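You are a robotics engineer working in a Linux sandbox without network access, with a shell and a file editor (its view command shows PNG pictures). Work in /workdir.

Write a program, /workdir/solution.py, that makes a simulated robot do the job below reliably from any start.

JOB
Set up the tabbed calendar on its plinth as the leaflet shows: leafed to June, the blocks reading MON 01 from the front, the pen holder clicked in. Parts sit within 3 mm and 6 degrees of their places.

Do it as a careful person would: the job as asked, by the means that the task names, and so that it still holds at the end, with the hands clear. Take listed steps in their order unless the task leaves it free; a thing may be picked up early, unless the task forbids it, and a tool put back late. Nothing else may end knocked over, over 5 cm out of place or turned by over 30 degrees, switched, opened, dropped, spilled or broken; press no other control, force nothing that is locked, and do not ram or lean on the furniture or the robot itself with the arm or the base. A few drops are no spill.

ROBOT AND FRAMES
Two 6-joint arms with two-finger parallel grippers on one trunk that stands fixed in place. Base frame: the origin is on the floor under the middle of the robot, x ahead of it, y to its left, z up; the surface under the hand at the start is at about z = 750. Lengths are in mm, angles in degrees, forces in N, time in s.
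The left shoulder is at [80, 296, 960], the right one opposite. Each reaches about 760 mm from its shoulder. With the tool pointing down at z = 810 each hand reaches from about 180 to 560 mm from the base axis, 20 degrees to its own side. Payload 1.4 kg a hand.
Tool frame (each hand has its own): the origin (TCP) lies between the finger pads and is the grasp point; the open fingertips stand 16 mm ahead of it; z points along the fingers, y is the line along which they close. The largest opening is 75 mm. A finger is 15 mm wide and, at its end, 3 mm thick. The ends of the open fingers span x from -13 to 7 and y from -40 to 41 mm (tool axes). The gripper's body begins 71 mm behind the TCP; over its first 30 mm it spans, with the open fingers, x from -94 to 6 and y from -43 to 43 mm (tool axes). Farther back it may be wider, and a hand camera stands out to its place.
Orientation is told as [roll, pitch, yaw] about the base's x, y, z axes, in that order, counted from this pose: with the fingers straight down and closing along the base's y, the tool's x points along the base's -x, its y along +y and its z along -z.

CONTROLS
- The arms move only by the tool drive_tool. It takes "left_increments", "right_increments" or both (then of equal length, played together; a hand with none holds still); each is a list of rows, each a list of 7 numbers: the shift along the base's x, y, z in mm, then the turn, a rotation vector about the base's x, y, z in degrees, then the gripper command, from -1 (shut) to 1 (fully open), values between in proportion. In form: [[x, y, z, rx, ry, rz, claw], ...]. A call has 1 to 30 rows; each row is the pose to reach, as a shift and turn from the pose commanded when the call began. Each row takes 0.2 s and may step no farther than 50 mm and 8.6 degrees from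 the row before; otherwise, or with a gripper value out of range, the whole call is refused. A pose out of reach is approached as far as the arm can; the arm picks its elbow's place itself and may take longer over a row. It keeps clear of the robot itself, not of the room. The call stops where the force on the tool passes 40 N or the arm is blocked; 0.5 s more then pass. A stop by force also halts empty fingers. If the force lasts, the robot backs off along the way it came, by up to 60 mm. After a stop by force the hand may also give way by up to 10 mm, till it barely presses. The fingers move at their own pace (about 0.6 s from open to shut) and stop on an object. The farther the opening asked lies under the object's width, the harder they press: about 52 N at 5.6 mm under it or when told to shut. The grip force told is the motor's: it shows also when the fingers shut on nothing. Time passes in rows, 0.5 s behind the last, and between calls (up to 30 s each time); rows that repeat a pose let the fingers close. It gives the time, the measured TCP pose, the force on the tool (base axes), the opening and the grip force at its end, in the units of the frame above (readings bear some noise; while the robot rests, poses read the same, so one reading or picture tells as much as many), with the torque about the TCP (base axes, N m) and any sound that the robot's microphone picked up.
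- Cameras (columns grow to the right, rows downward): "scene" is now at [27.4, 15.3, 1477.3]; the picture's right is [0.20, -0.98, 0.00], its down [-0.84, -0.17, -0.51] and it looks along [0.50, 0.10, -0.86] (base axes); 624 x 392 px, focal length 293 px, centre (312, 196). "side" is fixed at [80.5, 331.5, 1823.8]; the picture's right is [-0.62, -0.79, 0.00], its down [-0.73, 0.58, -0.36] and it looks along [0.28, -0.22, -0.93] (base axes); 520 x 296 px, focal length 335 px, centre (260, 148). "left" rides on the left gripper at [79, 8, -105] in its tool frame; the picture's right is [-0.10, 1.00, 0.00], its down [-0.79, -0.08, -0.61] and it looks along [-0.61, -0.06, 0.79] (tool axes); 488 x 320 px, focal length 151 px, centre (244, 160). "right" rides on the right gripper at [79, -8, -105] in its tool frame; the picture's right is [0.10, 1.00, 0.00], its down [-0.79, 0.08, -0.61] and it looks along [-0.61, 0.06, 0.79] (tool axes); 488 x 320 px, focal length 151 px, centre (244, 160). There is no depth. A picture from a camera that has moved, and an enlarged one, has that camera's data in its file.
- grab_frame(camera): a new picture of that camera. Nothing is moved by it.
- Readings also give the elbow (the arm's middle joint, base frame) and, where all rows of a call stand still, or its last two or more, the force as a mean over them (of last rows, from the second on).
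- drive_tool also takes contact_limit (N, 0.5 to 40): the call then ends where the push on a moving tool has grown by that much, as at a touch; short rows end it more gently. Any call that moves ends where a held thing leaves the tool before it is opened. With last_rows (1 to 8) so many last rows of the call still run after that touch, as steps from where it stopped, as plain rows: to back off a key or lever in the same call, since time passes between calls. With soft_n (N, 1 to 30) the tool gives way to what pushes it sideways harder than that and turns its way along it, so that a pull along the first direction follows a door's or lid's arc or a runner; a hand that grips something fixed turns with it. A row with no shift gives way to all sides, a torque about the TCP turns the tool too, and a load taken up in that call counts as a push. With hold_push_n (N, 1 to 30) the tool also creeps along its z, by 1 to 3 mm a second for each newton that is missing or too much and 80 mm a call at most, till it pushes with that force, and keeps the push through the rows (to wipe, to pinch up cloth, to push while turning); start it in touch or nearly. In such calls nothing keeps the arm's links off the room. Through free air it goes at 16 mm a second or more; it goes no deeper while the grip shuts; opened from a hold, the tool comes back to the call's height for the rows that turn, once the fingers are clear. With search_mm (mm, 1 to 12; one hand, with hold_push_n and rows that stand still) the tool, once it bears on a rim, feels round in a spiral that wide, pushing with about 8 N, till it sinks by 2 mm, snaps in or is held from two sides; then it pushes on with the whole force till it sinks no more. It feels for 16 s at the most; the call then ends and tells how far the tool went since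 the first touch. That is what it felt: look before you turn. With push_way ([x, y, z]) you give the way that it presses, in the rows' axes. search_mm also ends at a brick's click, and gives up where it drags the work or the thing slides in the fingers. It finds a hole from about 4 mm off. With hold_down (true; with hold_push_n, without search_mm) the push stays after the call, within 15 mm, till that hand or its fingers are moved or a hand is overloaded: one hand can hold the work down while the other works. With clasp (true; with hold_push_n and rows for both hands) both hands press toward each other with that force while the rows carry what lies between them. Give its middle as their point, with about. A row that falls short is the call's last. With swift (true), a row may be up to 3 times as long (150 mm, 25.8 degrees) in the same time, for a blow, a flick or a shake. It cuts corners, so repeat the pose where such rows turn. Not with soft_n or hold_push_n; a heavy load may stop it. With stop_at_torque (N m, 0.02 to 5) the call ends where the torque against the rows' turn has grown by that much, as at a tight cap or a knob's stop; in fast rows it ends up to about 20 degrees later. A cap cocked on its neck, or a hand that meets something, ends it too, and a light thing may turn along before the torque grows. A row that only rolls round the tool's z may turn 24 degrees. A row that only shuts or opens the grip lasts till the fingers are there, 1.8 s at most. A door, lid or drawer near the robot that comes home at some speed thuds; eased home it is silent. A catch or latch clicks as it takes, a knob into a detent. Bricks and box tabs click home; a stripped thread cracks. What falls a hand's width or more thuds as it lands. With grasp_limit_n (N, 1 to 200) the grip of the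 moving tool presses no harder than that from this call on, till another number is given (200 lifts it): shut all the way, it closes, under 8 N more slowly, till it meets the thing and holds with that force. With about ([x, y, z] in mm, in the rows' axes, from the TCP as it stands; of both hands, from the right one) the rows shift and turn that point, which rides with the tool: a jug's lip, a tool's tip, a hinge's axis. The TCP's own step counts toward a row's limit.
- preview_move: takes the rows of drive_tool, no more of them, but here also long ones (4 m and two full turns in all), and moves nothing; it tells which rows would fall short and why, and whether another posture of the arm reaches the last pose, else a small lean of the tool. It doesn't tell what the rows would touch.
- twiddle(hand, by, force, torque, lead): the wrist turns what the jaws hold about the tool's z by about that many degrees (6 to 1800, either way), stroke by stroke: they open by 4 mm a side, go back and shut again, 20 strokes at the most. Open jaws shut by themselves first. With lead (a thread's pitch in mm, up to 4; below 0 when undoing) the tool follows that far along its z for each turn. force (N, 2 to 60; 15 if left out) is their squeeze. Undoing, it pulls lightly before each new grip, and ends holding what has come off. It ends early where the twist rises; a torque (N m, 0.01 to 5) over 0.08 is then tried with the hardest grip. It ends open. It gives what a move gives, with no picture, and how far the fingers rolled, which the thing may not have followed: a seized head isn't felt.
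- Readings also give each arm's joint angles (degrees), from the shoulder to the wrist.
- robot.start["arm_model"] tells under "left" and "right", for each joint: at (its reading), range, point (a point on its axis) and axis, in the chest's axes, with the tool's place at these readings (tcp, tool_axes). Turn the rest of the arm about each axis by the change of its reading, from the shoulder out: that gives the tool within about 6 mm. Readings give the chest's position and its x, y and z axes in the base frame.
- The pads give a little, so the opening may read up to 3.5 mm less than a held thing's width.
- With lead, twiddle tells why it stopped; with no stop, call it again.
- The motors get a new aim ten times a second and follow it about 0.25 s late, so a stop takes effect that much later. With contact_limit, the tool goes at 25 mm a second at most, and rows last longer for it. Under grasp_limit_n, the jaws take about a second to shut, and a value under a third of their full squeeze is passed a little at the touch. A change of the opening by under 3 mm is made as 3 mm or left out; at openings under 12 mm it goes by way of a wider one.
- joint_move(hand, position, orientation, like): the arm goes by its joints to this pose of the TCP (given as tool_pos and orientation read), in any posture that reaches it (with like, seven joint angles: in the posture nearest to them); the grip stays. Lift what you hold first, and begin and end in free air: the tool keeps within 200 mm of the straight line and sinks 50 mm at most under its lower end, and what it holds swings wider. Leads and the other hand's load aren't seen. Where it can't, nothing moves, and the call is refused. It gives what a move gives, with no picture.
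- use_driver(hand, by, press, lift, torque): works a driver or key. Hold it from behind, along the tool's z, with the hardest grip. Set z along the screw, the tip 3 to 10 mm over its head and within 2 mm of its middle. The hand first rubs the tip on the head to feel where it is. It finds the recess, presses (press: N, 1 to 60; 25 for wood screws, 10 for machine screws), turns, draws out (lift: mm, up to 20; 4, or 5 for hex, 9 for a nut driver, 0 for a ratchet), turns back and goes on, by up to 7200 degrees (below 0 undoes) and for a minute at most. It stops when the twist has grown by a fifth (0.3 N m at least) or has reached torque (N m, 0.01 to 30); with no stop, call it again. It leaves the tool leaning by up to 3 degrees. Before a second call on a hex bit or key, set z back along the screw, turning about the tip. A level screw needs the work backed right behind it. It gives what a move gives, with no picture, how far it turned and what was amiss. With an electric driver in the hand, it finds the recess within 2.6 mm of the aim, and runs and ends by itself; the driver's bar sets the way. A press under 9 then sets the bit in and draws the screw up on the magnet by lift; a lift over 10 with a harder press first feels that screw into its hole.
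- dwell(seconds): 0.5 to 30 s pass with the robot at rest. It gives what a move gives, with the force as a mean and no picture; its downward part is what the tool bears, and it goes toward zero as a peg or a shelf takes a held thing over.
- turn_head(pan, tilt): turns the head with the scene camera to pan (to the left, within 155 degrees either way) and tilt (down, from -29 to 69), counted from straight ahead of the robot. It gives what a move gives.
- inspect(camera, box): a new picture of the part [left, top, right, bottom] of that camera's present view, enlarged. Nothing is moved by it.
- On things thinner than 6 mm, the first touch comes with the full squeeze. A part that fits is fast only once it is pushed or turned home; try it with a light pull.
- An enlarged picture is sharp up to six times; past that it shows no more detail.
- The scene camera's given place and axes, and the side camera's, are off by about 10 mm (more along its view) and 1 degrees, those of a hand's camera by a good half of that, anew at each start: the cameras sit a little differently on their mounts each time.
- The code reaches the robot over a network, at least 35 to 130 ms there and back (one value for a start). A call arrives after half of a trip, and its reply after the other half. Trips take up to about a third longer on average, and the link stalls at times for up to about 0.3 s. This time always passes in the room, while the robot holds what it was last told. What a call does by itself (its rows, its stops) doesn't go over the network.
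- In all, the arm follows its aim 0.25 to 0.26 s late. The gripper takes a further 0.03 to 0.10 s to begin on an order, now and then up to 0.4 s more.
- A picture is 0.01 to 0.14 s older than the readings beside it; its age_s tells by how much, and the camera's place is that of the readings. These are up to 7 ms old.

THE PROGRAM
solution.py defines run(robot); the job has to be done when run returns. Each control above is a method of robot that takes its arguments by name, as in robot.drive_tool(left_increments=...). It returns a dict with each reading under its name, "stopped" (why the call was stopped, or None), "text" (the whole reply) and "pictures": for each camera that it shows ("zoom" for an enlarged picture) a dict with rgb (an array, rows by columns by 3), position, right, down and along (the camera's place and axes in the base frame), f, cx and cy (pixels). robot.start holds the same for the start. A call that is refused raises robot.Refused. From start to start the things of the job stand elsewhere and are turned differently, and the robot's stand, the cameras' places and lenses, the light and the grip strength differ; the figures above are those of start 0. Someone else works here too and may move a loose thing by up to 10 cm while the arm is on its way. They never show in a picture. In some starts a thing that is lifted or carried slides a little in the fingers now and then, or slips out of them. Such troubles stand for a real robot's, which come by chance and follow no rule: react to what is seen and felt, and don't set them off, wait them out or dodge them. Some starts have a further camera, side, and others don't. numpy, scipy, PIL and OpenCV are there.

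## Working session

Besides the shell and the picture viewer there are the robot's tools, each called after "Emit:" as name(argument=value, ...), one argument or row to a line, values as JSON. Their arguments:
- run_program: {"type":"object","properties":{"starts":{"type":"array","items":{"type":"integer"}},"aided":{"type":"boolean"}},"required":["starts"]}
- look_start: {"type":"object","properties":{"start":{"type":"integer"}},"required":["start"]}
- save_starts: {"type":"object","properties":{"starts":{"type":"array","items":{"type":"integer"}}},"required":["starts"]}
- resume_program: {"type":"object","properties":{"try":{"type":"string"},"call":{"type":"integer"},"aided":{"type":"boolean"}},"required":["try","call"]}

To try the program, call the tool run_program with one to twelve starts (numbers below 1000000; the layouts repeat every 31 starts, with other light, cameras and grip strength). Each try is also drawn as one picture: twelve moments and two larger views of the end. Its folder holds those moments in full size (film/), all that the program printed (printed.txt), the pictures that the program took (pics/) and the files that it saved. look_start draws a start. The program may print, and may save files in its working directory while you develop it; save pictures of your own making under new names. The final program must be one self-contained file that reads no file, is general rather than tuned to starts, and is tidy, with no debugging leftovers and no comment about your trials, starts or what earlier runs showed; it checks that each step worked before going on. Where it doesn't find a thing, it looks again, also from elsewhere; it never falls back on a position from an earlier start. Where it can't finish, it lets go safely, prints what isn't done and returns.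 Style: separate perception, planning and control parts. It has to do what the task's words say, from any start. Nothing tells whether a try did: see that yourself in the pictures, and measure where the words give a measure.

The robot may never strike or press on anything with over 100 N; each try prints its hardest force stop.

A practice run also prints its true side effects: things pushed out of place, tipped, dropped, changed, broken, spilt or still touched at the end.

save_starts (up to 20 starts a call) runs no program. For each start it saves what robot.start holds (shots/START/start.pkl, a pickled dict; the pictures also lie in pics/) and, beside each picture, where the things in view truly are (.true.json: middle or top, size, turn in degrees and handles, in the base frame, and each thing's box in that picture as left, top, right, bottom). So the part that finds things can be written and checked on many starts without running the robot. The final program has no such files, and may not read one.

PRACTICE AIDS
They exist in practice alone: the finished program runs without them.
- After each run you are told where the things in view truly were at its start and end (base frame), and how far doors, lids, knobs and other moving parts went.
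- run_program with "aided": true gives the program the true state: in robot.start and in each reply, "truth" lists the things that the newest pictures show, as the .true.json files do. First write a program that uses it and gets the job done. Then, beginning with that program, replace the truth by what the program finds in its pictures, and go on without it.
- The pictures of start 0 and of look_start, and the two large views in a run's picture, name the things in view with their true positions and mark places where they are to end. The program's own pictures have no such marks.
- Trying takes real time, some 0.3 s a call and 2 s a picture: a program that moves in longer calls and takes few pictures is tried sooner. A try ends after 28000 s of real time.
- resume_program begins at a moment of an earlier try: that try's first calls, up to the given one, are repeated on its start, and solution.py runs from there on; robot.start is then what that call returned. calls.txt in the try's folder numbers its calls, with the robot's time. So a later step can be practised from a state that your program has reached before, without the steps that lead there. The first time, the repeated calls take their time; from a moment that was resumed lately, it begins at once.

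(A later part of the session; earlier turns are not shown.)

Emit:
run_program(
  starts=[107,111,112,113,114,115,116,117,118,119,120,121],
  aided=true,
)

```text
start 107: the program ran to its end; ended at 566 s after 472 calls; force stops 0; side effects: none; picture: runs/102_start107/film.png
truly, at the start (base frame, mm): calendar plinth middle [512.0, 116.0, 764.0], turned -90.0 degrees; date cube middle [352.0, 155.0, 770.0], turned 13.0 degrees; tabbed calendar middle [482.0, 454.0, 794.0], turned -90.0 degrees; weekday block middle [412.0, -156.0, 770.0], turned -82.0 degrees; date cube middle [362.0, -175.0, 770.0], turned 99.0 degrees; desk pen middle [581.0, -177.0, 827.0], turned -90.0 degrees; pen holder middle [582.0, -119.0, 807.0], turned -90.0 degrees; desk pad middle [484.0, 154.0, 752.0], turned -90.0 degrees; pen middle [450.0, -555.0, 755.0], turned 5.0 degrees; pen middle [490.0, -510.0, 755.0], turned -10.0 degrees; highlighter middle [470.0, -605.0, 759.0], turned -4.0 degrees; back board middle [471.0, 454.0, 792.0], turned to -0.0 degrees (shut 0.0, open 28.0); tabbed january leaf middle [491.0, 452.0, 798.0], turned to -0.0 degrees (shut 0.0, open 329.0); tabbed march leaf middle [491.0, 452.0, 798.0], turned to -0.0 degrees (shut 0.0, open 329.0); tabbed may leaf middle [492.0, 452.0, 797.0], turned to -0.0 degrees (shut 0.0, open 329.0); tabbed july leaf middle [492.0, 452.0, 797.0], turned to -0.0 degrees (shut 0.0, open 329.0)
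truly, at the end (base frame, mm): calendar plinth middle [503.0, 88.0, 764.0], turned -90.0 degrees; date cube middle [440.0, 111.0, 782.0], turned -90.0 degrees; tabbed calendar middle [516.0, 106.0, 855.0], turned -91.0 degrees; weekday block middle [441.0, 168.0, 782.0], turned -91.0 degrees; date cube middle [440.0, 70.0, 782.0], turned -90.0 degrees; desk pen middle [447.0, -45.0, 846.0], turned -76.0 degrees; pen holder middle [449.0, -46.0, 791.0], turned -89.0 degrees; pen middle [450.0, -555.0, 755.0], turned 5.0 degrees; memo block middle [512.0, 453.0, 773.0], turned -91.0 degrees; pen middle [490.0, -510.0, 755.0], turned -10.0 degrees; highlighter middle [470.0, -605.0, 759.0], turned -4.0 degrees; pad of post slips middle [420.0, -750.0, 754.0], turned -86.0 degrees
truly, parts that move: back board turns from 0 (shut) to 28 (open) degrees: -0 at the start, -0 to 28 on the way, 28 at the end; tabbed january leaf turns from 0 (shut) to 329 (open) degrees: -0 at the start, -0 to 329.4 on the way, 329.2 at the end; tabbed march leaf turns from 0 (shut) to 329 (open) degrees: -0 at the start, -0 to 329.4 on the way, 329.2 at the end; tabbed may leaf turns from 0 (shut) to 329 (open) degrees: -0 at the start, -0 to 329.3 on the way, 329.2 at the end; tabbed july leaf turns from 0 (shut) to 329 (open) degrees: -0 at the start, -0 to -0 on the way, -0 at the end; tabbed february leaf turns from 0 (shut) to 329 (open) degrees: -0 at the start, -0 to 329.4 on the way, 329.2 at the end; tabbed april leaf turns from 0 (shut) to 329 (open) degrees: -0 at the start, -0 to 329.4 on the way, 329.2 at the end; tabbed june leaf turns from 0 (shut) to 329 (open) degrees: -0 at the start, -0 to -0 on the way, -0 at the end
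The calendar is set up.

start 111: the program ran to its end; ended at 646 s after 515 calls; force stops 0; side effects: none; picture: runs/102_start111/film.png
truly, at the start (base frame, mm): calendar plinth middle [466.0, -38.0, 764.0], turned -90.0 degrees; date cube middle [306.0, 8.0, 770.0], turned -103.0 degrees; tabbed calendar middle [433.0, 300.0, 794.0], turned -90.0 degrees; weekday block middle [368.0, -310.0, 770.0], turned -82.0 degrees; date cube middle [439.0, -388.0, 770.0], turned 40.0 degrees; desk pen middle [537.0, -330.0, 827.0], turned -90.0 degrees; pen holder middle [538.0, -272.0, 807.0], turned -90.0 degrees; drilled block middle [538.0, -300.0, 772.0], turned -90.0 degrees; desk pad middle [438.0, 0.0, 752.0], turned -90.0 degrees; back board middle [422.0, 300.0, 792.0], turned to -0.0 degrees (shut 0.0, open 28.0); tabbed january leaf middle [442.0, 298.0, 798.0], turned to -0.0 degrees (shut 0.0, open 329.0); tabbed march leaf middle [443.0, 298.0, 798.0], turned to -0.0 degrees (shut 0.0, open 329.0); tabbed may leaf middle [443.0, 298.0, 797.0], turned to -0.0 degrees (shut 0.0, open 329.0); tabbed july leaf middle [443.0, 298.0, 797.0], turned to -0.0 degrees (shut 0.0, open 329.0); tabbed september leaf middle [444.0, 298.0, 796.0], turned to -0.0 degrees (shut 0.0, open 329.0); tabbed november leaf middle [444.0, 298.0, 796.0], turned to -0.0 degrees (shut 0.0, open 329.0)
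truly, at the end (base frame, mm): calendar plinth middle [513.0, 41.0, 764.0], turned -90.0 degrees; date cube middle [450.0, 64.0, 782.0], turned -90.0 degrees; tabbed calendar middle [524.0, 58.0, 855.0], turned -90.0 degrees; weekday block middle [450.0, 122.0, 782.0], turned -90.0 degrees; date cube middle [450.0, 24.0, 782.0], turned -90.0 degrees; desk pen middle [458.0, -93.0, 846.0], turned -44.0 degrees; pen holder middle [459.0, -93.0, 791.0], turned -74.0 degrees; pen middle [440.0, -660.0, 755.0], turned -10.0 degrees; pen middle [400.0, -705.0, 755.0], turned 5.0 degrees; memo block middle [462.0, 300.0, 773.0], turned -91.0 degrees; highlighter middle [420.0, -755.0, 759.0], turned -4.0 degrees; drilled block middle [536.0, -300.0, 772.0], turned -90.0 degrees
truly, parts that move: back board turns from 0 (shut) to 28 (open) degrees: -0 at the start, -0 to 27.9 on the way, 27.9 at the end; tabbed january leaf turns from 0 (shut) to 329 (open) degrees: -0 at the start, -0 to 330.1 on the way, 329.2 at the end; tabbed march leaf turns from 0 (shut) to 329 (open) degrees: -0 at the start, -0 to 329.6 on the way, 329.2 at the end; tabbed may leaf turns from 0 (shut) to 329 (open) degrees: -0 at the start, -0 to 329.3 on the way, 329.3 at the end; tabbed july leaf turns from 0 (shut) to 329 (open) degrees: -0 at the start, -0 to -0 on the way, -0 at the end; tabbed september leaf turns from 0 (shut) to 329 (open) degrees: -0 at the start, -0 to -0 on the way, -0 at the end; tabbed november leaf turns from 0 (shut) to 329 (open) degrees: -0 at the start, -0 to -0 on the way, -0 at the end; tabbed february leaf turns from 0 (shut) to 329 (open) degrees: -0 at the start, -0 to 329.9 on the way, 329.3 at the end
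Trouble: the right hand could not see the plinth.
The calendar is set up.

start 112: the program ran to its end; ended at 749 s after 567 calls; force stops 0; side effects: none; picture: runs/102_start112/film.png
truly, at the start (base frame, mm): calendar plinth middle [516.0, -88.0, 764.0], turned -90.0 degrees; date cube middle [324.0, -149.0, 769.0], turned 18.0 degrees; tabbed calendar middle [483.0, 250.0, 794.0], turned -90.0 degrees; weekday block middle [446.0, -369.0, 770.0], turned 1.0 degrees; date cube middle [484.0, -498.0, 768.0], turned 23.0 degrees; desk pen middle [587.0, -380.0, 827.0], turned -90.0 degrees; pen holder middle [588.0, -322.0, 807.0], turned -90.0 degrees; desk pad middle [488.0, -50.0, 752.0], turned -90.0 degrees; back board middle [472.0, 250.0, 792.0], turned to -0.0 degrees (shut 0.0, open 28.0); tabbed january leaf middle [492.0, 248.0, 798.0], turned to -0.0 degrees (shut 0.0, open 329.0); tabbed march leaf middle [493.0, 248.0, 798.0], turned to -0.0 degrees (shut 0.0, open 329.0); tabbed may leaf middle [493.0, 248.0, 797.0], turned to -0.0 degrees (shut 0.0, open 329.0); tabbed july leaf middle [493.0, 248.0, 797.0], turned to -0.0 degrees (shut 0.0, open 329.0); tabbed september leaf middle [494.0, 248.0, 796.0], turned to -0.0 degrees (shut 0.0, open 329.0); tabbed february leaf middle [492.0, 252.0, 798.0], turned to -0.0 degrees (shut 0.0, open 329.0); tabbed november leaf middle [494.0, 248.0, 796.0], turned to -0.0 degrees (shut 0.0, open 329.0)
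truly, at the end (base frame, mm): calendar plinth middle [516.0, -88.0, 764.0], turned -90.0 degrees; date cube middle [454.0, -66.0, 782.0], turned -90.0 degrees; tabbed calendar middle [527.0, -70.0, 855.0], turned -90.0 degrees; weekday block middle [453.0, -8.0, 782.0], turned -90.0 degrees; date cube middle [454.0, -107.0, 782.0], turned -89.0 degrees; desk pen middle [463.0, -221.0, 846.0], turned -120.0 degrees; pen holder middle [463.0, -223.0, 791.0], turned -1.0 degrees; pen middle [490.0, -710.0, 755.0], turned -10.0 degrees; pen middle [450.0, -755.0, 755.0], turned 5.0 degrees; memo block middle [512.0, 250.0, 773.0], turned -90.0 degrees; drilled block middle [585.0, -350.0, 772.0], turned -92.0 degrees
truly, parts that move: back board turns from 0 (shut) to 28 (open) degrees: -0 at the start, -0 to 28 on the way, 28 at the end; tabbed january leaf turns from 0 (shut) to 329 (open) degrees: -0 at the start, -0 to 329.3 on the way, 329.2 at the end; tabbed march leaf turns from 0 (shut) to 329 (open) degrees: -0 at the start, -0 to 329.2 on the way, 329.2 at the end; tabbed may leaf turns from 0 (shut) to 329 (open) degrees: -0 at the start, -0 to 329.2 on the way, 329.2 at the end; tabbed july leaf turns from 0 (shut) to 329 (open) degrees: -0 at the start, -0 to -0 on the way, -0 at the end; tabbed september leaf turns from 0 (shut) to 329 (open) degrees: -0 at the start, -0 to -0 on the way, -0 at the end; tabbed february leaf turns from 0 (shut) to 329 (open) degrees: -0 at the start, -0 to 329.3 on the way, 329.2 at the end; tabbed november leaf turns from 0 (shut) to 329 (open) degrees: -0 at the start, -0 to -0 on the way, -0 at the end
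Trouble: the pen holder did not sink into its hole.
The calendar is set up.

start 113: the program ran to its end; ended at 587 s after 480 calls; force stops 0; side effects: none; picture: runs/102_start113/film.png
truly, at the start (base frame, mm): calendar plinth middle [512.0, -29.0, 764.0], turned -91.0 degrees; date cube middle [422.0, -396.0, 770.0], turned -84.0 degrees; tabbed calendar middle [482.0, 309.0, 794.0], turned -91.0 degrees; weekday block middle [426.0, -287.0, 770.0], turned -159.0 degrees; date cube middle [329.0, -47.0, 770.0], turned 25.0 degrees; desk pen middle [580.0, -322.0, 827.0], turned -90.0 degrees; pen holder middle [581.0, -264.0, 807.0], turned -91.0 degrees; desk pad middle [484.0, 9.0, 752.0], turned -91.0 degrees; back board middle [471.0, 309.0, 792.0], turned to -0.0 degrees (shut 0.0, open 28.0); tabbed january leaf middle [491.0, 307.0, 798.0], turned to -0.0 degrees (shut 0.0, open 329.0); tabbed march leaf middle [491.0, 307.0, 798.0], turned to -0.0 degrees (shut 0.0, open 329.0); tabbed may leaf middle [492.0, 307.0, 797.0], turned to -0.0 degrees (shut 0.0, open 329.0); tabbed july leaf middle [492.0, 307.0, 797.0], turned to -0.0 degrees (shut 0.0, open 329.0); tabbed september leaf middle [492.0, 307.0, 796.0], turned to -0.0 degrees (shut 0.0, open 329.0); tabbed november leaf middle [493.0, 307.0, 796.0], turned to -0.0 degrees (shut 0.0, open 329.0); tabbed february leaf middle [491.0, 311.0, 798.0], turned to -0.0 degrees (shut 0.0, open 329.0)
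truly, at the end (base frame, mm): calendar plinth middle [510.0, -29.0, 764.0], turned -90.0 degrees; date cube middle [448.0, -7.0, 782.0], turned -90.0 degrees; tabbed calendar middle [521.0, -11.0, 855.0], turned -90.0 degrees; weekday block middle [448.0, 51.0, 782.0], turned -90.0 degrees; date cube middle [447.0, -48.0, 782.0], turned -90.0 degrees; desk pen middle [458.0, -164.0, 846.0], turned -104.0 degrees; pen holder middle [456.0, -163.0, 791.0], turned -75.0 degrees; pen middle [490.0, -660.0, 755.0], turned -10.0 degrees; pen middle [450.0, -705.0, 755.0], turned 5.0 degrees; memo block middle [510.0, 309.0, 773.0], turned -91.0 degrees; highlighter middle [470.0, -755.0, 759.0], turned -4.0 degrees; drilled block middle [579.0, -292.0, 772.0], turned -91.0 degrees
truly, parts that move: back board turns from 0 (shut) to 28 (open) degrees: -0 at the start, -0 to 28 on the way, 27.8 at the end; tabbed january leaf turns from 0 (shut) to 329 (open) degrees: -0 at the start, -0 to 330.4 on the way, 329.3 at the end; tabbed march leaf turns from 0 (shut) to 329 (open) degrees: -0 at the start, -0 to 330 on the way, 329.3 at the end; tabbed may leaf turns from 0 (shut) to 329 (open) degrees: -0 at the start, -0 to 329.5 on the way, 329.4 at the end; tabbed july leaf turns from 0 (shut) to 329 (open) degrees: -0 at the start, -0 to -0 on the way, -0 at the end; tabbed september leaf turns from 0 (shut) to 329 (open) degrees: -0 at the start, -0 to -0 on the way, -0 at the end; tabbed november leaf turns from 0 (shut) to 329 (open) degrees: -0 at the start, -0 to -0 on the way, -0 at the end; tabbed february leaf turns from 0 (shut) to 329 (open) degrees: -0 at the start, -0 to 330.4 on the way, 329.4 at the end
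Trouble: the weekday block is not where it was.
The calendar is set up.

start 114: the program ran to its end; ended at 591 s after 476 calls; force stops 0; side effects: none; picture: runs/102_start114/film.png
truly, at the start (base frame, mm): calendar plinth middle [460.0, 74.0, 764.0], turned -90.0 degrees; date cube middle [530.0, -330.0, 768.0], turned 34.0 degrees; tabbed calendar middle [424.0, 411.0, 794.0], turned -90.0 degrees; weekday block middle [364.0, -199.0, 770.0], turned -82.0 degrees; date cube middle [458.0, -190.0, 770.0], turned -9.0 degrees; desk pen middle [534.0, -218.0, 827.0], turned -89.0 degrees; pen holder middle [534.0, -160.0, 807.0], turned -90.0 degrees; desk pad middle [432.0, 111.0, 752.0], turned -90.0 degrees; pen middle [440.0, -560.0, 755.0], turned -10.0 degrees; pen middle [400.0, -605.0, 755.0], turned 5.0 degrees; back board middle [413.0, 411.0, 792.0], turned to -0.0 degrees (shut 0.0, open 28.0); tabbed january leaf middle [433.0, 409.0, 798.0], turned to -0.0 degrees (shut 0.0, open 329.0); tabbed march leaf middle [434.0, 409.0, 798.0], turned to -0.0 degrees (shut 0.0, open 329.0); tabbed may leaf middle [434.0, 409.0, 797.0], turned to -0.0 degrees (shut 0.0, open 329.0); tabbed july leaf middle [434.0, 409.0, 797.0], turned to -0.0 degrees (shut 0.0, open 329.0); tabbed february leaf middle [433.0, 413.0, 798.0], turned to -0.0 degrees (shut 0.0, open 329.0)
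truly, at the end (base frame, mm): calendar plinth middle [459.0, 73.0, 764.0], turned -89.0 degrees; date cube middle [396.0, 95.0, 782.0], turned -89.0 degrees; tabbed calendar middle [470.0, 91.0, 855.0], turned -89.0 degrees; weekday block middle [396.0, 153.0, 782.0], turned -89.0 degrees; date cube middle [397.0, 54.0, 782.0], turned -89.0 degrees; desk pen middle [410.0, -62.0, 846.0], turned -89.0 degrees; pen holder middle [408.0, -62.0, 791.0], turned -74.0 degrees; memo block middle [454.0, 411.0, 773.0], turned -90.0 degrees; pen middle [400.0, -605.0, 755.0], turned 5.0 degrees; pen middle [440.0, -560.0, 755.0], turned -10.0 degrees; highlighter middle [420.0, -655.0, 759.0], turned -4.0 degrees; pad of post slips middle [370.0, -800.0, 754.0], turned -86.0 degrees
truly, parts that move: back board turns from 0 (shut) to 28 (open) degrees: -0 at the start, -0 to 28 on the way, 28 at the end; tabbed january leaf turns from 0 (shut) to 329 (open) degrees: -0 at the start, -0 to 329.3 on the way, 329.2 at the end; tabbed march leaf turns from 0 (shut) to 329 (open) degrees: -0 at the start, -0 to 329.2 on the way, 329.2 at the end; tabbed may leaf turns from 0 (shut) to 329 (open) degrees: -0 at the start, -0 to 329.2 on the way, 329.2 at the end; tabbed july leaf turns from 0 (shut) to 329 (open) degrees: -0 at the start, -0 to -0 on the way, -0 at the end; tabbed february leaf turns from 0 (shut) to 329 (open) degrees: -0 at the start, -0 to 329.3 on the way, 329.2 at the end; tabbed april leaf turns from 0 (shut) to 329 (open) degrees: -0 at the start, -0 to 329.2 on the way, 329.2 at the end; tabbed june leaf turns from 0 (shut) to 329 (open) degrees: -0 at the start, -0 to -0 on the way, -0 at the end
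The calendar is set up.

start 115: the program ran to its end; ended at 584 s after 459 calls; force stops 0; side effects: none; picture: runs/102_start115/film.png
truly, at the start (base frame, mm): calendar plinth middle [463.0, -28.0, 764.0], turned -90.0 degrees; date cube middle [609.0, -371.0, 768.0], turned 162.0 degrees; tabbed calendar middle [431.0, 310.0, 794.0], turned -90.0 degrees; weekday block middle [365.0, -300.0, 770.0], turned -82.0 degrees; date cube middle [326.0, -219.0, 770.0], turned 30.0 degrees; desk pen middle [534.0, -321.0, 827.0], turned -90.0 degrees; pen holder middle [535.0, -263.0, 807.0], turned -90.0 degrees; desk pad middle [435.0, 9.0, 752.0], turned -90.0 degrees; back board middle [420.0, 310.0, 792.0], turned to -0.0 degrees (shut 0.0, open 28.0); tabbed january leaf middle [440.0, 308.0, 798.0], turned to -0.0 degrees (shut 0.0, open 329.0); tabbed march leaf middle [440.0, 308.0, 798.0], turned to -0.0 degrees (shut 0.0, open 329.0); tabbed may leaf middle [440.0, 308.0, 797.0], turned to -0.0 degrees (shut 0.0, open 329.0); tabbed july leaf middle [441.0, 308.0, 797.0], turned to -0.0 degrees (shut 0.0, open 329.0); tabbed september leaf middle [441.0, 308.0, 796.0], turned to -0.0 degrees (shut 0.0, open 329.0); tabbed november leaf middle [441.0, 308.0, 796.0], turned to -0.0 degrees (shut 0.0, open 329.0); tabbed february leaf middle [440.0, 311.0, 798.0], turned to -0.0 degrees (shut 0.0, open 329.0)
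truly, at the end (base frame, mm): calendar plinth middle [463.0, -28.0, 764.0], turned -90.0 degrees; date cube middle [400.0, -5.0, 782.0], turned -89.0 degrees; tabbed calendar middle [474.0, -8.0, 855.0], turned -90.0 degrees; weekday block middle [401.0, 52.0, 782.0], turned -90.0 degrees; date cube middle [400.0, -46.0, 782.0], turned -90.0 degrees; desk pen middle [409.0, -161.0, 846.0], turned -76.0 degrees; pen holder middle [410.0, -162.0, 791.0], turned 90.0 degrees; memo block middle [459.0, 310.0, 773.0], turned -91.0 degrees; pen middle [440.0, -660.0, 755.0], turned -10.0 degrees; pen middle [400.0, -705.0, 755.0], turned 5.0 degrees; highlighter middle [420.0, -755.0, 759.0], turned -4.0 degrees; drilled block middle [532.0, -291.0, 772.0], turned -91.0 degrees
truly, parts that move: back board turns from 0 (shut) to 28 (open) degrees: -0 at the start, -0 to 28 on the way, 28 at the end; tabbed january leaf turns from 0 (shut) to 329 (open) degrees: -0 at the start, -0 to 330 on the way, 329.2 at the end; tabbed march leaf turns from 0 (shut) to 329 (open) degrees: -0 at the start, -0 to 329.3 on the way, 329.2 at the end; tabbed may leaf turns from 0 (shut) to 329 (open) degrees: -0 at the start, -0 to 329.2 on the way, 329.2 at the end; tabbed july leaf turns from 0 (shut) to 329 (open) degrees: -0 at the start, -0 to -0 on the way, -0 at the end; tabbed september leaf turns from 0 (shut) to 329 (open) degrees: -0 at the start, -0 to -0 on the way, -0 at the end; tabbed november leaf turns from 0 (shut) to 329 (open) degrees: -0 at the start, -0 to -0 on the way, -0 at the end; tabbed february leaf turns from 0 (shut) to 329 (open) degrees: -0 at the start, -0 to 329.6 on the way, 329.2 at the end
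The calendar is set up.

start 116: the program ran to its end; ended at 481 s after 347 calls; force stops 0; side effects: none; picture: runs/102_start116/film.png
truly, at the start (base frame, mm): calendar plinth middle [458.0, 107.0, 764.0], turned -90.0 degrees; date cube middle [276.0, -146.0, 770.0], turned 170.0 degrees; tabbed calendar middle [423.0, 444.0, 794.0], turned -90.0 degrees; weekday block middle [344.0, -169.0, 770.0], turned -22.0 degrees; date cube middle [396.0, -235.0, 770.0], turned 106.0 degrees; desk pen middle [532.0, -185.0, 827.0], turned -90.0 degrees; pen holder middle [532.0, -127.0, 807.0], turned -90.0 degrees; desk pad middle [430.0, 144.0, 752.0], turned -90.0 degrees; pen middle [400.0, -555.0, 755.0], turned 5.0 degrees; pen middle [440.0, -510.0, 755.0], turned -10.0 degrees; highlighter middle [420.0, -605.0, 759.0], turned -4.0 degrees; back board middle [412.0, 444.0, 792.0], turned to -0.0 degrees (shut 0.0, open 28.0); tabbed january leaf middle [432.0, 442.0, 798.0], turned to -0.0 degrees (shut 0.0, open 329.0); tabbed march leaf middle [432.0, 442.0, 798.0], turned to -0.0 degrees (shut 0.0, open 329.0); tabbed may leaf middle [432.0, 442.0, 797.0], turned to -0.0 degrees (shut 0.0, open 329.0); tabbed july leaf middle [433.0, 442.0, 797.0], turned to -0.0 degrees (shut 0.0, open 329.0)
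truly, at the end (base frame, mm): calendar plinth middle [445.0, 196.0, 764.0], turned -89.0 degrees; date cube middle [276.0, -146.0, 770.0], turned 170.0 degrees; tabbed calendar middle [466.0, 216.0, 862.0], turned -120.0 degrees; weekday block middle [344.0, -169.0, 770.0], turned -22.0 degrees; date cube middle [396.0, -235.0, 770.0], turned 106.0 degrees; desk pen middle [532.0, -185.0, 827.0], turned -90.0 degrees; pen holder middle [532.0, -127.0, 807.0], turned -90.0 degrees; memo block middle [453.0, 444.0, 773.0], turned -90.0 degrees; pen middle [400.0, -555.0, 755.0], turned 5.0 degrees; pen middle [440.0, -510.0, 755.0], turned -10.0 degrees; highlighter middle [420.0, -605.0, 759.0], turned -4.0 degrees; tabbed february leaf middle [465.0, 219.0, 871.0], turned to -0.0 degrees (shut 0.0, open 329.0); tabbed april leaf middle [466.0, 218.0, 871.0], turned to -0.0 degrees (shut 0.0, open 329.0); tabbed june leaf middle [466.0, 218.0, 871.0], turned to -0.0 degrees (shut 0.0, open 329.0); tabbed august leaf middle [467.0, 218.0, 872.0], turned to -0.0 degrees (shut 0.0, open 329.0); tabbed january leaf middle [463.0, 215.0, 871.0], turned to -0.0 degrees (shut 0.0, open 329.0)
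truly, parts that move: back board turns from 0 (shut) to 28 (open) degrees: -0 at the start, -0 to -0 on the way, -0 at the end; tabbed january leaf turns from 0 (shut) to 329 (open) degrees: -0 at the start, -0 to -0 on the way, -0 at the end; tabbed march leaf turns from 0 (shut) to 329 (open) degrees: -0 at the start, -0 to -0 on the way, -0 at the end; tabbed may leaf turns from 0 (shut) to 329 (open) degrees: -0 at the start, -0 to -0 on the way, -0 at the end; tabbed july leaf turns from 0 (shut) to 329 (open) degrees: -0 at the start, -0 to -0 on the way, -0 at the end; tabbed february leaf turns from 0 (shut) to 329 (open) degrees: -0 at the start, -0 to -0 on the way, -0 at the end; tabbed april leaf turns from 0 (shut) to 329 (open) degrees: -0 at the start, -0 to -0 on the way, -0 at the end; tabbed june leaf turns from 0 (shut) to 329 (open) degrees: -0 at the start, -0 to -0 on the way, -0 at the end
Trouble: the left hand could not see the plinth.
Trouble: the calendar's back board has swung in.
Trouble: the calendar's back board has swung in.
Trouble: the calendar's back board has swung in.
Not done: standing the calendar in the grooves; leafing to June; centring the calendar; seating the weekday block; seating the white cube; seating the red cube; seating the pen holder; seating the desk pen.

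start 117: the program ran to its end; ended at 654 s after 501 calls; force stops 0; side effects: none; picture: runs/102_start117/film.png
truly, at the start (base frame, mm): calendar plinth middle [516.0, -88.0, 764.0], turned -90.0 degrees; date cube middle [603.0, -457.0, 770.0], turned 69.0 degrees; tabbed calendar middle [483.0, 250.0, 794.0], turned -90.0 degrees; weekday block middle [418.0, -360.0, 770.0], turned -82.0 degrees; date cube middle [486.0, -486.0, 769.0], turned 159.0 degrees; desk pen middle [587.0, -380.0, 827.0], turned -90.0 degrees; pen holder middle [588.0, -322.0, 807.0], turned -90.0 degrees; desk pad middle [488.0, -50.0, 752.0], turned -90.0 degrees; back board middle [472.0, 250.0, 792.0], turned to -0.0 degrees (shut 0.0, open 28.0); tabbed january leaf middle [492.0, 248.0, 798.0], turned to -0.0 degrees (shut 0.0, open 329.0); tabbed march leaf middle [493.0, 248.0, 798.0], turned to -0.0 degrees (shut 0.0, open 329.0); tabbed may leaf middle [493.0, 248.0, 797.0], turned to -0.0 degrees (shut 0.0, open 329.0); tabbed july leaf middle [493.0, 248.0, 797.0], turned to -0.0 degrees (shut 0.0, open 329.0); tabbed september leaf middle [494.0, 248.0, 796.0], turned to -0.0 degrees (shut 0.0, open 329.0); tabbed november leaf middle [494.0, 248.0, 796.0], turned to -0.0 degrees (shut 0.0, open 329.0); tabbed february leaf middle [492.0, 252.0, 798.0], turned to -0.0 degrees (shut 0.0, open 329.0)
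truly, at the end (base frame, mm): calendar plinth middle [516.0, -87.0, 764.0], turned -90.0 degrees; date cube middle [453.0, -65.0, 782.0], turned -90.0 degrees; tabbed calendar middle [527.0, -68.0, 855.0], turned -91.0 degrees; weekday block middle [453.0, -7.0, 782.0], turned -90.0 degrees; date cube middle [453.0, -105.0, 782.0], turned -90.0 degrees; desk pen middle [463.0, -221.0, 846.0], turned -120.0 degrees; pen holder middle [462.0, -222.0, 791.0], turned 89.0 degrees; pen middle [490.0, -710.0, 755.0], turned -10.0 degrees; pen middle [450.0, -755.0, 755.0], turned 5.0 degrees; memo block middle [511.0, 250.0, 773.0], turned -91.0 degrees; drilled block middle [587.0, -350.0, 772.0], turned -90.0 degrees
truly, parts that move: back board turns from 0 (shut) to 28 (open) degrees: -0 at the start, -0 to 28 on the way, 28 at the end; tabbed january leaf turns from 0 (shut) to 329 (open) degrees: -0 at the start, -0 to 330.2 on the way, 329.2 at the end; tabbed march leaf turns from 0 (shut) to 329 (open) degrees: -0 at the start, -0 to 329.7 on the way, 329.2 at the end; tabbed may leaf turns from 0 (shut) to 329 (open) degrees: -0 at the start, -0 to 329.2 on the way, 329.2 at the end; tabbed july leaf turns from 0 (shut) to 329 (open) degrees: -0 at the start, -0 to -0 on the way, -0 at the end; tabbed september leaf turns from 0 (shut) to 329 (open) degrees: -0 at the start, -0 to -0 on the way, -0 at the end; tabbed november leaf turns from 0 (shut) to 329 (open) degrees: -0 at the start, -0 to -0 on the way, -0 at the end; tabbed february leaf turns from 0 (shut) to 329 (open) degrees: -0 at the start, -0 to 330.2 on the way, 329.2 at the end
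Trouble: the red cube is not where it was.
The calendar is set up.

start 118: the program ran to its end; ended at 739 s after 505 calls; force stops 0; side effects: none; picture: runs/102_start118/film.png
truly, at the start (base frame, mm): calendar plinth middle [486.0, -51.0, 764.0], turned 93.0 degrees; date cube middle [604.0, -430.0, 769.0], turned -111.0 degrees; tabbed calendar middle [433.0, 264.0, 794.0], turned -90.0 degrees; weekday block middle [370.0, -346.0, 770.0], turned -82.0 degrees; date cube middle [314.0, -306.0, 770.0], turned 158.0 degrees; desk pen middle [540.0, -366.0, 827.0], turned -90.0 degrees; pen holder middle [540.0, -308.0, 807.0], turned -90.0 degrees; desk pad middle [439.0, -36.0, 752.0], turned -90.0 degrees; back board middle [422.0, 264.0, 792.0], turned to -0.0 degrees (shut 0.0, open 28.0); tabbed january leaf middle [442.0, 262.0, 798.0], turned to -0.0 degrees (shut 0.0, open 329.0); tabbed may leaf middle [443.0, 262.0, 797.0], turned to -0.0 degrees (shut 0.0, open 329.0); tabbed july leaf middle [443.0, 262.0, 797.0], turned to -0.0 degrees (shut 0.0, open 329.0); tabbed september leaf middle [443.0, 262.0, 796.0], turned to -0.0 degrees (shut 0.0, open 329.0); tabbed november leaf middle [444.0, 262.0, 796.0], turned to -0.0 degrees (shut 0.0, open 329.0); tabbed february leaf middle [442.0, 266.0, 798.0], turned to -0.0 degrees (shut 0.0, open 329.0); tabbed april leaf middle [442.0, 266.0, 798.0], turned to -0.0 degrees (shut 0.0, open 329.0)
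truly, at the end (base frame, mm): calendar plinth middle [420.0, -95.0, 764.0], turned -89.0 degrees; date cube middle [512.0, 113.0, 770.0], turned -88.0 degrees; tabbed calendar middle [431.0, -77.0, 855.0], turned -90.0 degrees; weekday block middle [358.0, -16.0, 782.0], turned -90.0 degrees; date cube middle [311.0, -299.0, 770.0], turned 155.0 degrees; desk pen middle [540.0, -366.0, 827.0], turned -90.0 degrees; pen holder middle [540.0, -308.0, 807.0], turned -90.0 degrees; memo block middle [461.0, 264.0, 773.0], turned -91.0 degrees; pen middle [440.0, -710.0, 755.0], turned -10.0 degrees; pen middle [400.0, -755.0, 755.0], turned 5.0 degrees; drilled block middle [540.0, -336.0, 772.0], turned -90.0 degrees; highlighter middle [420.0, -805.0, 759.0], turned -4.0 degrees
truly, parts that move: back board turns from 0 (shut) to 28 (open) degrees: -0 at the start, -0 to 28 on the way, 27.9 at the end; tabbed january leaf turns from 0 (shut) to 329 (open) degrees: -0 at the start, -0 to 329.8 on the way, 329.3 at the end; tabbed may leaf turns from 0 (shut) to 329 (open) degrees: -0 at the start, -0 to 329.4 on the way, 329.3 at the end; tabbed july leaf turns from 0 (shut) to 329 (open) degrees: -0 at the start, -0 to -0 on the way, -0 at the end; tabbed september leaf turns from 0 (shut) to 329 (open) degrees: -0 at the start, -0 to -0 on the way, -0 at the end; tabbed november leaf turns from 0 (shut) to 329 (open) degrees: -0 at the start, -0 to -0 on the way, -0 at the end; tabbed february leaf turns from 0 (shut) to 329 (open) degrees: -0 at the start, -0 to 329.7 on the way, 329.3 at the end; tabbed april leaf turns from 0 (shut) to 329 (open) degrees: -0 at the start, -0 to 329.5 on the way, 329.3 at the end
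Trouble: the plinth slipped from the fingers.
Trouble: the plinth slipped from the fingers.
Trouble: the weekday block slipped from the right hand.
Trouble: the white cube did not sink into its pocket.
Trouble: the white cube did not sink into its pocket.
Trouble: the white cube did not sink into its pocket.
Trouble: the white cube did not sink into its pocket.
Trouble: the white cube did not sink into its pocket.
Trouble: the white cube did not sink into its pocket.
Trouble: the white cube did not sink into its pocket.
Not done: seating the white cube; seating the red cube; seating the pen holder; seating the desk pen.

start 119: the program ran to its end; ended at 646 s after 482 calls; force stops 0; side effects: none; picture: runs/102_start119/film.png
truly, at the start (base frame, mm): calendar plinth middle [415.0, -30.0, 764.0], turned -89.0 degrees; date cube middle [560.0, -293.0, 768.0], turned 9.0 degrees; tabbed calendar middle [378.0, 307.0, 794.0], turned -89.0 degrees; weekday block middle [346.0, -299.0, 770.0], turned 4.0 degrees; date cube middle [427.0, -371.0, 770.0], turned -18.0 degrees; desk pen middle [489.0, -322.0, 827.0], turned -89.0 degrees; pen holder middle [489.0, -264.0, 807.0], turned -89.0 degrees; back board middle [367.0, 307.0, 792.0], turned to -0.0 degrees (shut 0.0, open 28.0); tabbed february leaf middle [387.0, 309.0, 798.0], turned to -0.0 degrees (shut 0.0, open 329.0); tabbed april leaf middle [387.0, 309.0, 798.0], turned to -0.0 degrees (shut 0.0, open 329.0); tabbed june leaf middle [388.0, 309.0, 797.0], turned to -0.0 degrees (shut 0.0, open 329.0); tabbed august leaf middle [388.0, 309.0, 797.0], turned to -0.0 degrees (shut 0.0, open 329.0); tabbed january leaf middle [387.0, 305.0, 798.0], turned to -0.0 degrees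 (shut 0.0, open 329.0); tabbed october leaf middle [388.0, 309.0, 796.0], turned to -0.0 degrees (shut 0.0, open 329.0); tabbed march leaf middle [387.0, 305.0, 798.0], turned to -0.0 degrees (shut 0.0, open 329.0); tabbed december leaf middle [389.0, 309.0, 796.0], turned to -0.0 degrees (shut 0.0, open 329.0)
truly, at the end (base frame, mm): calendar plinth middle [415.0, -30.0, 764.0], turned -89.0 degrees; date cube middle [352.0, -8.0, 782.0], turned -90.0 degrees; tabbed calendar middle [426.0, -11.0, 855.0], turned -90.0 degrees; weekday block middle [351.0, 49.0, 782.0], turned -89.0 degrees; date cube middle [352.0, -50.0, 782.0], turned -89.0 degrees; desk pen middle [364.0, -167.0, 846.0], turned -59.0 degrees; pen holder middle [363.0, -165.0, 791.0], turned -16.0 degrees; memo block middle [391.0, 310.0, 773.0], turned -96.0 degrees; pen middle [390.0, -660.0, 755.0], turned -10.0 degrees; pen middle [350.0, -705.0, 755.0], turned 5.0 degrees; drilled block middle [488.0, -292.0, 772.0], turned -91.0 degrees; highlighter middle [370.0, -755.0, 759.0], turned -4.0 degrees
truly, parts that move: back board turns from 0 (shut) to 28 (open) degrees: -0 at the start, -0 to 28 on the way, 28 at the end; tabbed february leaf turns from 0 (shut) to 329 (open) degrees: -0 at the start, -0 to 330.2 on the way, 329.2 at the end; tabbed april leaf turns from 0 (shut) to 329 (open) degrees: -0 at the start, -0 to 330 on the way, 329.2 at the end; tabbed june leaf turns from 0 (shut) to 329 (open) degrees: -0 at the start, -0 to -0 on the way, -0 at the end; tabbed august leaf turns from 0 (shut) to 329 (open) degrees: -0 at the start, -0 to -0 on the way, -0 at the end; tabbed january leaf turns from 0 (shut) to 329 (open) degrees: -0 at the start, -0 to 330.2 on the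 way, 329.2 at the end; tabbed october leaf turns from 0 (shut) to 329 (open) degrees: -0 at the start, -0 to -0 on the way, -0 at the end; tabbed march leaf turns from 0 (shut) to 329 (open) degrees: -0 at the start, -0 to 330 on the way, 329.2 at the end
Trouble: the white cube did not sink into its pocket.
The calendar is set up.

start 120: the program ran to its end; ended at 542 s after 433 calls; force stops 0; side effects: none; picture: runs/102_start120/film.png
truly, at the start (base frame, mm): calendar plinth middle [507.0, 6.0, 764.0], turned -90.0 degrees; date cube middle [370.0, -40.0, 770.0], turned 107.0 degrees; tabbed calendar middle [473.0, 344.0, 794.0], turned -90.0 degrees; weekday block middle [439.0, -273.0, 770.0], turned -81.0 degrees; date cube middle [539.0, -365.0, 770.0], turned -132.0 degrees; desk pen middle [579.0, -286.0, 827.0], turned -90.0 degrees; pen holder middle [580.0, -228.0, 807.0], turned -90.0 degrees; desk pad middle [479.0, 44.0, 752.0], turned -90.0 degrees; back board middle [462.0, 344.0, 792.0], turned to -0.0 degrees (shut 0.0, open 28.0); tabbed january leaf middle [482.0, 342.0, 798.0], turned to -0.0 degrees (shut 0.0, open 329.0); pen middle [450.0, -655.0, 755.0], turned 5.0 degrees; tabbed march leaf middle [482.0, 342.0, 798.0], turned to -0.0 degrees (shut 0.0, open 329.0); tabbed may leaf middle [483.0, 342.0, 797.0], turned to -0.0 degrees (shut 0.0, open 329.0); tabbed july leaf middle [483.0, 342.0, 797.0], turned to -0.0 degrees (shut 0.0, open 329.0); tabbed november leaf middle [484.0, 342.0, 796.0], turned to -0.0 degrees (shut 0.0, open 329.0); tabbed february leaf middle [482.0, 346.0, 798.0], turned to -0.0 degrees (shut 0.0, open 329.0)
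truly, at the end (base frame, mm): calendar plinth middle [507.0, 7.0, 764.0], turned -90.0 degrees; date cube middle [444.0, 29.0, 782.0], turned -90.0 degrees; tabbed calendar middle [518.0, 25.0, 855.0], turned -90.0 degrees; weekday block middle [444.0, 87.0, 782.0], turned -90.0 degrees; date cube middle [444.0, -12.0, 782.0], turned -90.0 degrees; desk pen middle [452.0, -128.0, 846.0], turned -76.0 degrees; pen holder middle [454.0, -128.0, 791.0], turned -136.0 degrees; pen middle [450.0, -655.0, 755.0], turned 5.0 degrees; memo block middle [501.0, 344.0, 773.0], turned -91.0 degrees; pen middle [490.0, -610.0, 755.0], turned -10.0 degrees; highlighter middle [470.0, -705.0, 759.0], turned -4.0 degrees
truly, parts that move: back board turns from 0 (shut) to 28 (open) degrees: -0 at the start, -0 to 28 on the way, 28 at the end; tabbed january leaf turns from 0 (shut) to 329 (open) degrees: -0 at the start, -0 to 330 on the way, 329.2 at the end; tabbed march leaf turns from 0 (shut) to 329 (open) degrees: -0 at the start, -0 to 329.5 on the way, 329.2 at the end; tabbed may leaf turns from 0 (shut) to 329 (open) degrees: -0 at the start, -0 to 329.2 on the way, 329.2 at the end; tabbed july leaf turns from 0 (shut) to 329 (open) degrees: -0 at the start, -0 to -0 on the way, -0 at the end; tabbed november leaf turns from 0 (shut) to 329 (open) degrees: -0 at the start, -0 to -0 on the way, -0 at the end; tabbed february leaf turns from 0 (shut) to 329 (open) degrees: -0 at the start, -0 to 330 on the way, 329.2 at the end; tabbed april leaf turns from 0 (shut) to 329 (open) degrees: -0 at the start, -0 to 329.5 on the way, 329.2 at the end
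The calendar is set up.

start 121: the program ran to its end; ended at 594 s after 484 calls; force stops 0; side effects: none; picture: runs/102_start121/film.png
truly, at the start (base frame, mm): calendar plinth middle [512.0, -83.0, 764.0], turned -90.0 degrees; date cube middle [561.0, -461.0, 770.0], turned 81.0 degrees; tabbed calendar middle [482.0, 255.0, 794.0], turned -90.0 degrees; weekday block middle [412.0, -354.0, 770.0], turned -82.0 degrees; date cube middle [319.0, -228.0, 770.0], turned 127.0 degrees; desk pen middle [581.0, -376.0, 827.0], turned -90.0 degrees; pen holder middle [582.0, -318.0, 807.0], turned -90.0 degrees; desk pad middle [485.0, -45.0, 752.0], turned -90.0 degrees; back board middle [471.0, 255.0, 792.0], turned to -0.0 degrees (shut 0.0, open 28.0); tabbed january leaf middle [491.0, 253.0, 798.0], turned to -0.0 degrees (shut 0.0, open 329.0); tabbed march leaf middle [492.0, 253.0, 798.0], turned to -0.0 degrees (shut 0.0, open 329.0); tabbed may leaf middle [492.0, 253.0, 797.0], turned to -0.0 degrees (shut 0.0, open 329.0); tabbed july leaf middle [492.0, 253.0, 797.0], turned to -0.0 degrees (shut 0.0, open 329.0); tabbed september leaf middle [493.0, 253.0, 796.0], turned to -0.0 degrees (shut 0.0, open 329.0); tabbed november leaf middle [493.0, 253.0, 796.0], turned to -0.0 degrees (shut 0.0, open 329.0); tabbed february leaf middle [491.0, 257.0, 798.0], turned to -0.0 degrees (shut 0.0, open 329.0)
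truly, at the end (base frame, mm): calendar plinth middle [512.0, -83.0, 764.0], turned -90.0 degrees; date cube middle [450.0, -59.0, 782.0], turned -91.0 degrees; tabbed calendar middle [524.0, -64.0, 855.0], turned -91.0 degrees; weekday block middle [450.0, -2.0, 782.0], turned -90.0 degrees; date cube middle [450.0, -101.0, 782.0], turned -90.0 degrees; desk pen middle [457.0, -216.0, 846.0], turned -61.0 degrees; pen holder middle [458.0, -217.0, 791.0], turned -1.0 degrees; memo block middle [511.0, 255.0, 773.0], turned -91.0 degrees; pen middle [490.0, -710.0, 755.0], turned -10.0 degrees; pen middle [450.0, -755.0, 755.0], turned 5.0 degrees; drilled block middle [582.0, -347.0, 772.0], turned -90.0 degrees
truly, parts that move: back board turns from 0 (shut) to 28 (open) degrees: -0 at the start, -0 to 28 on the way, 28 at the end; tabbed january leaf turns from 0 (shut) to 329 (open) degrees: -0 at the start, -0 to 329.5 on the way, 329.2 at the end; tabbed march leaf turns from 0 (shut) to 329 (open) degrees: -0 at the start, -0 to 329.4 on the way, 329.2 at the end; tabbed may leaf turns from 0 (shut) to 329 (open) degrees: -0 at the start, -0 to 329.2 on the way, 329.2 at the end; tabbed july leaf turns from 0 (shut) to 329 (open) degrees: -0 at the start, -0 to -0 on the way, -0 at the end; tabbed september leaf turns from 0 (shut) to 329 (open) degrees: -0 at the start, -0 to -0 on the way, -0 at the end; tabbed november leaf turns from 0 (shut) to 329 (open) degrees: -0 at the start, -0 to -0 on the way, -0 at the end; tabbed february leaf turns from 0 (shut) to 329 (open) degrees: -0 at the start, -0 to 329.5 on the way, 329.2 at the end
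Trouble: the pen holder did not sink into its hole.
The calendar is set up.
```

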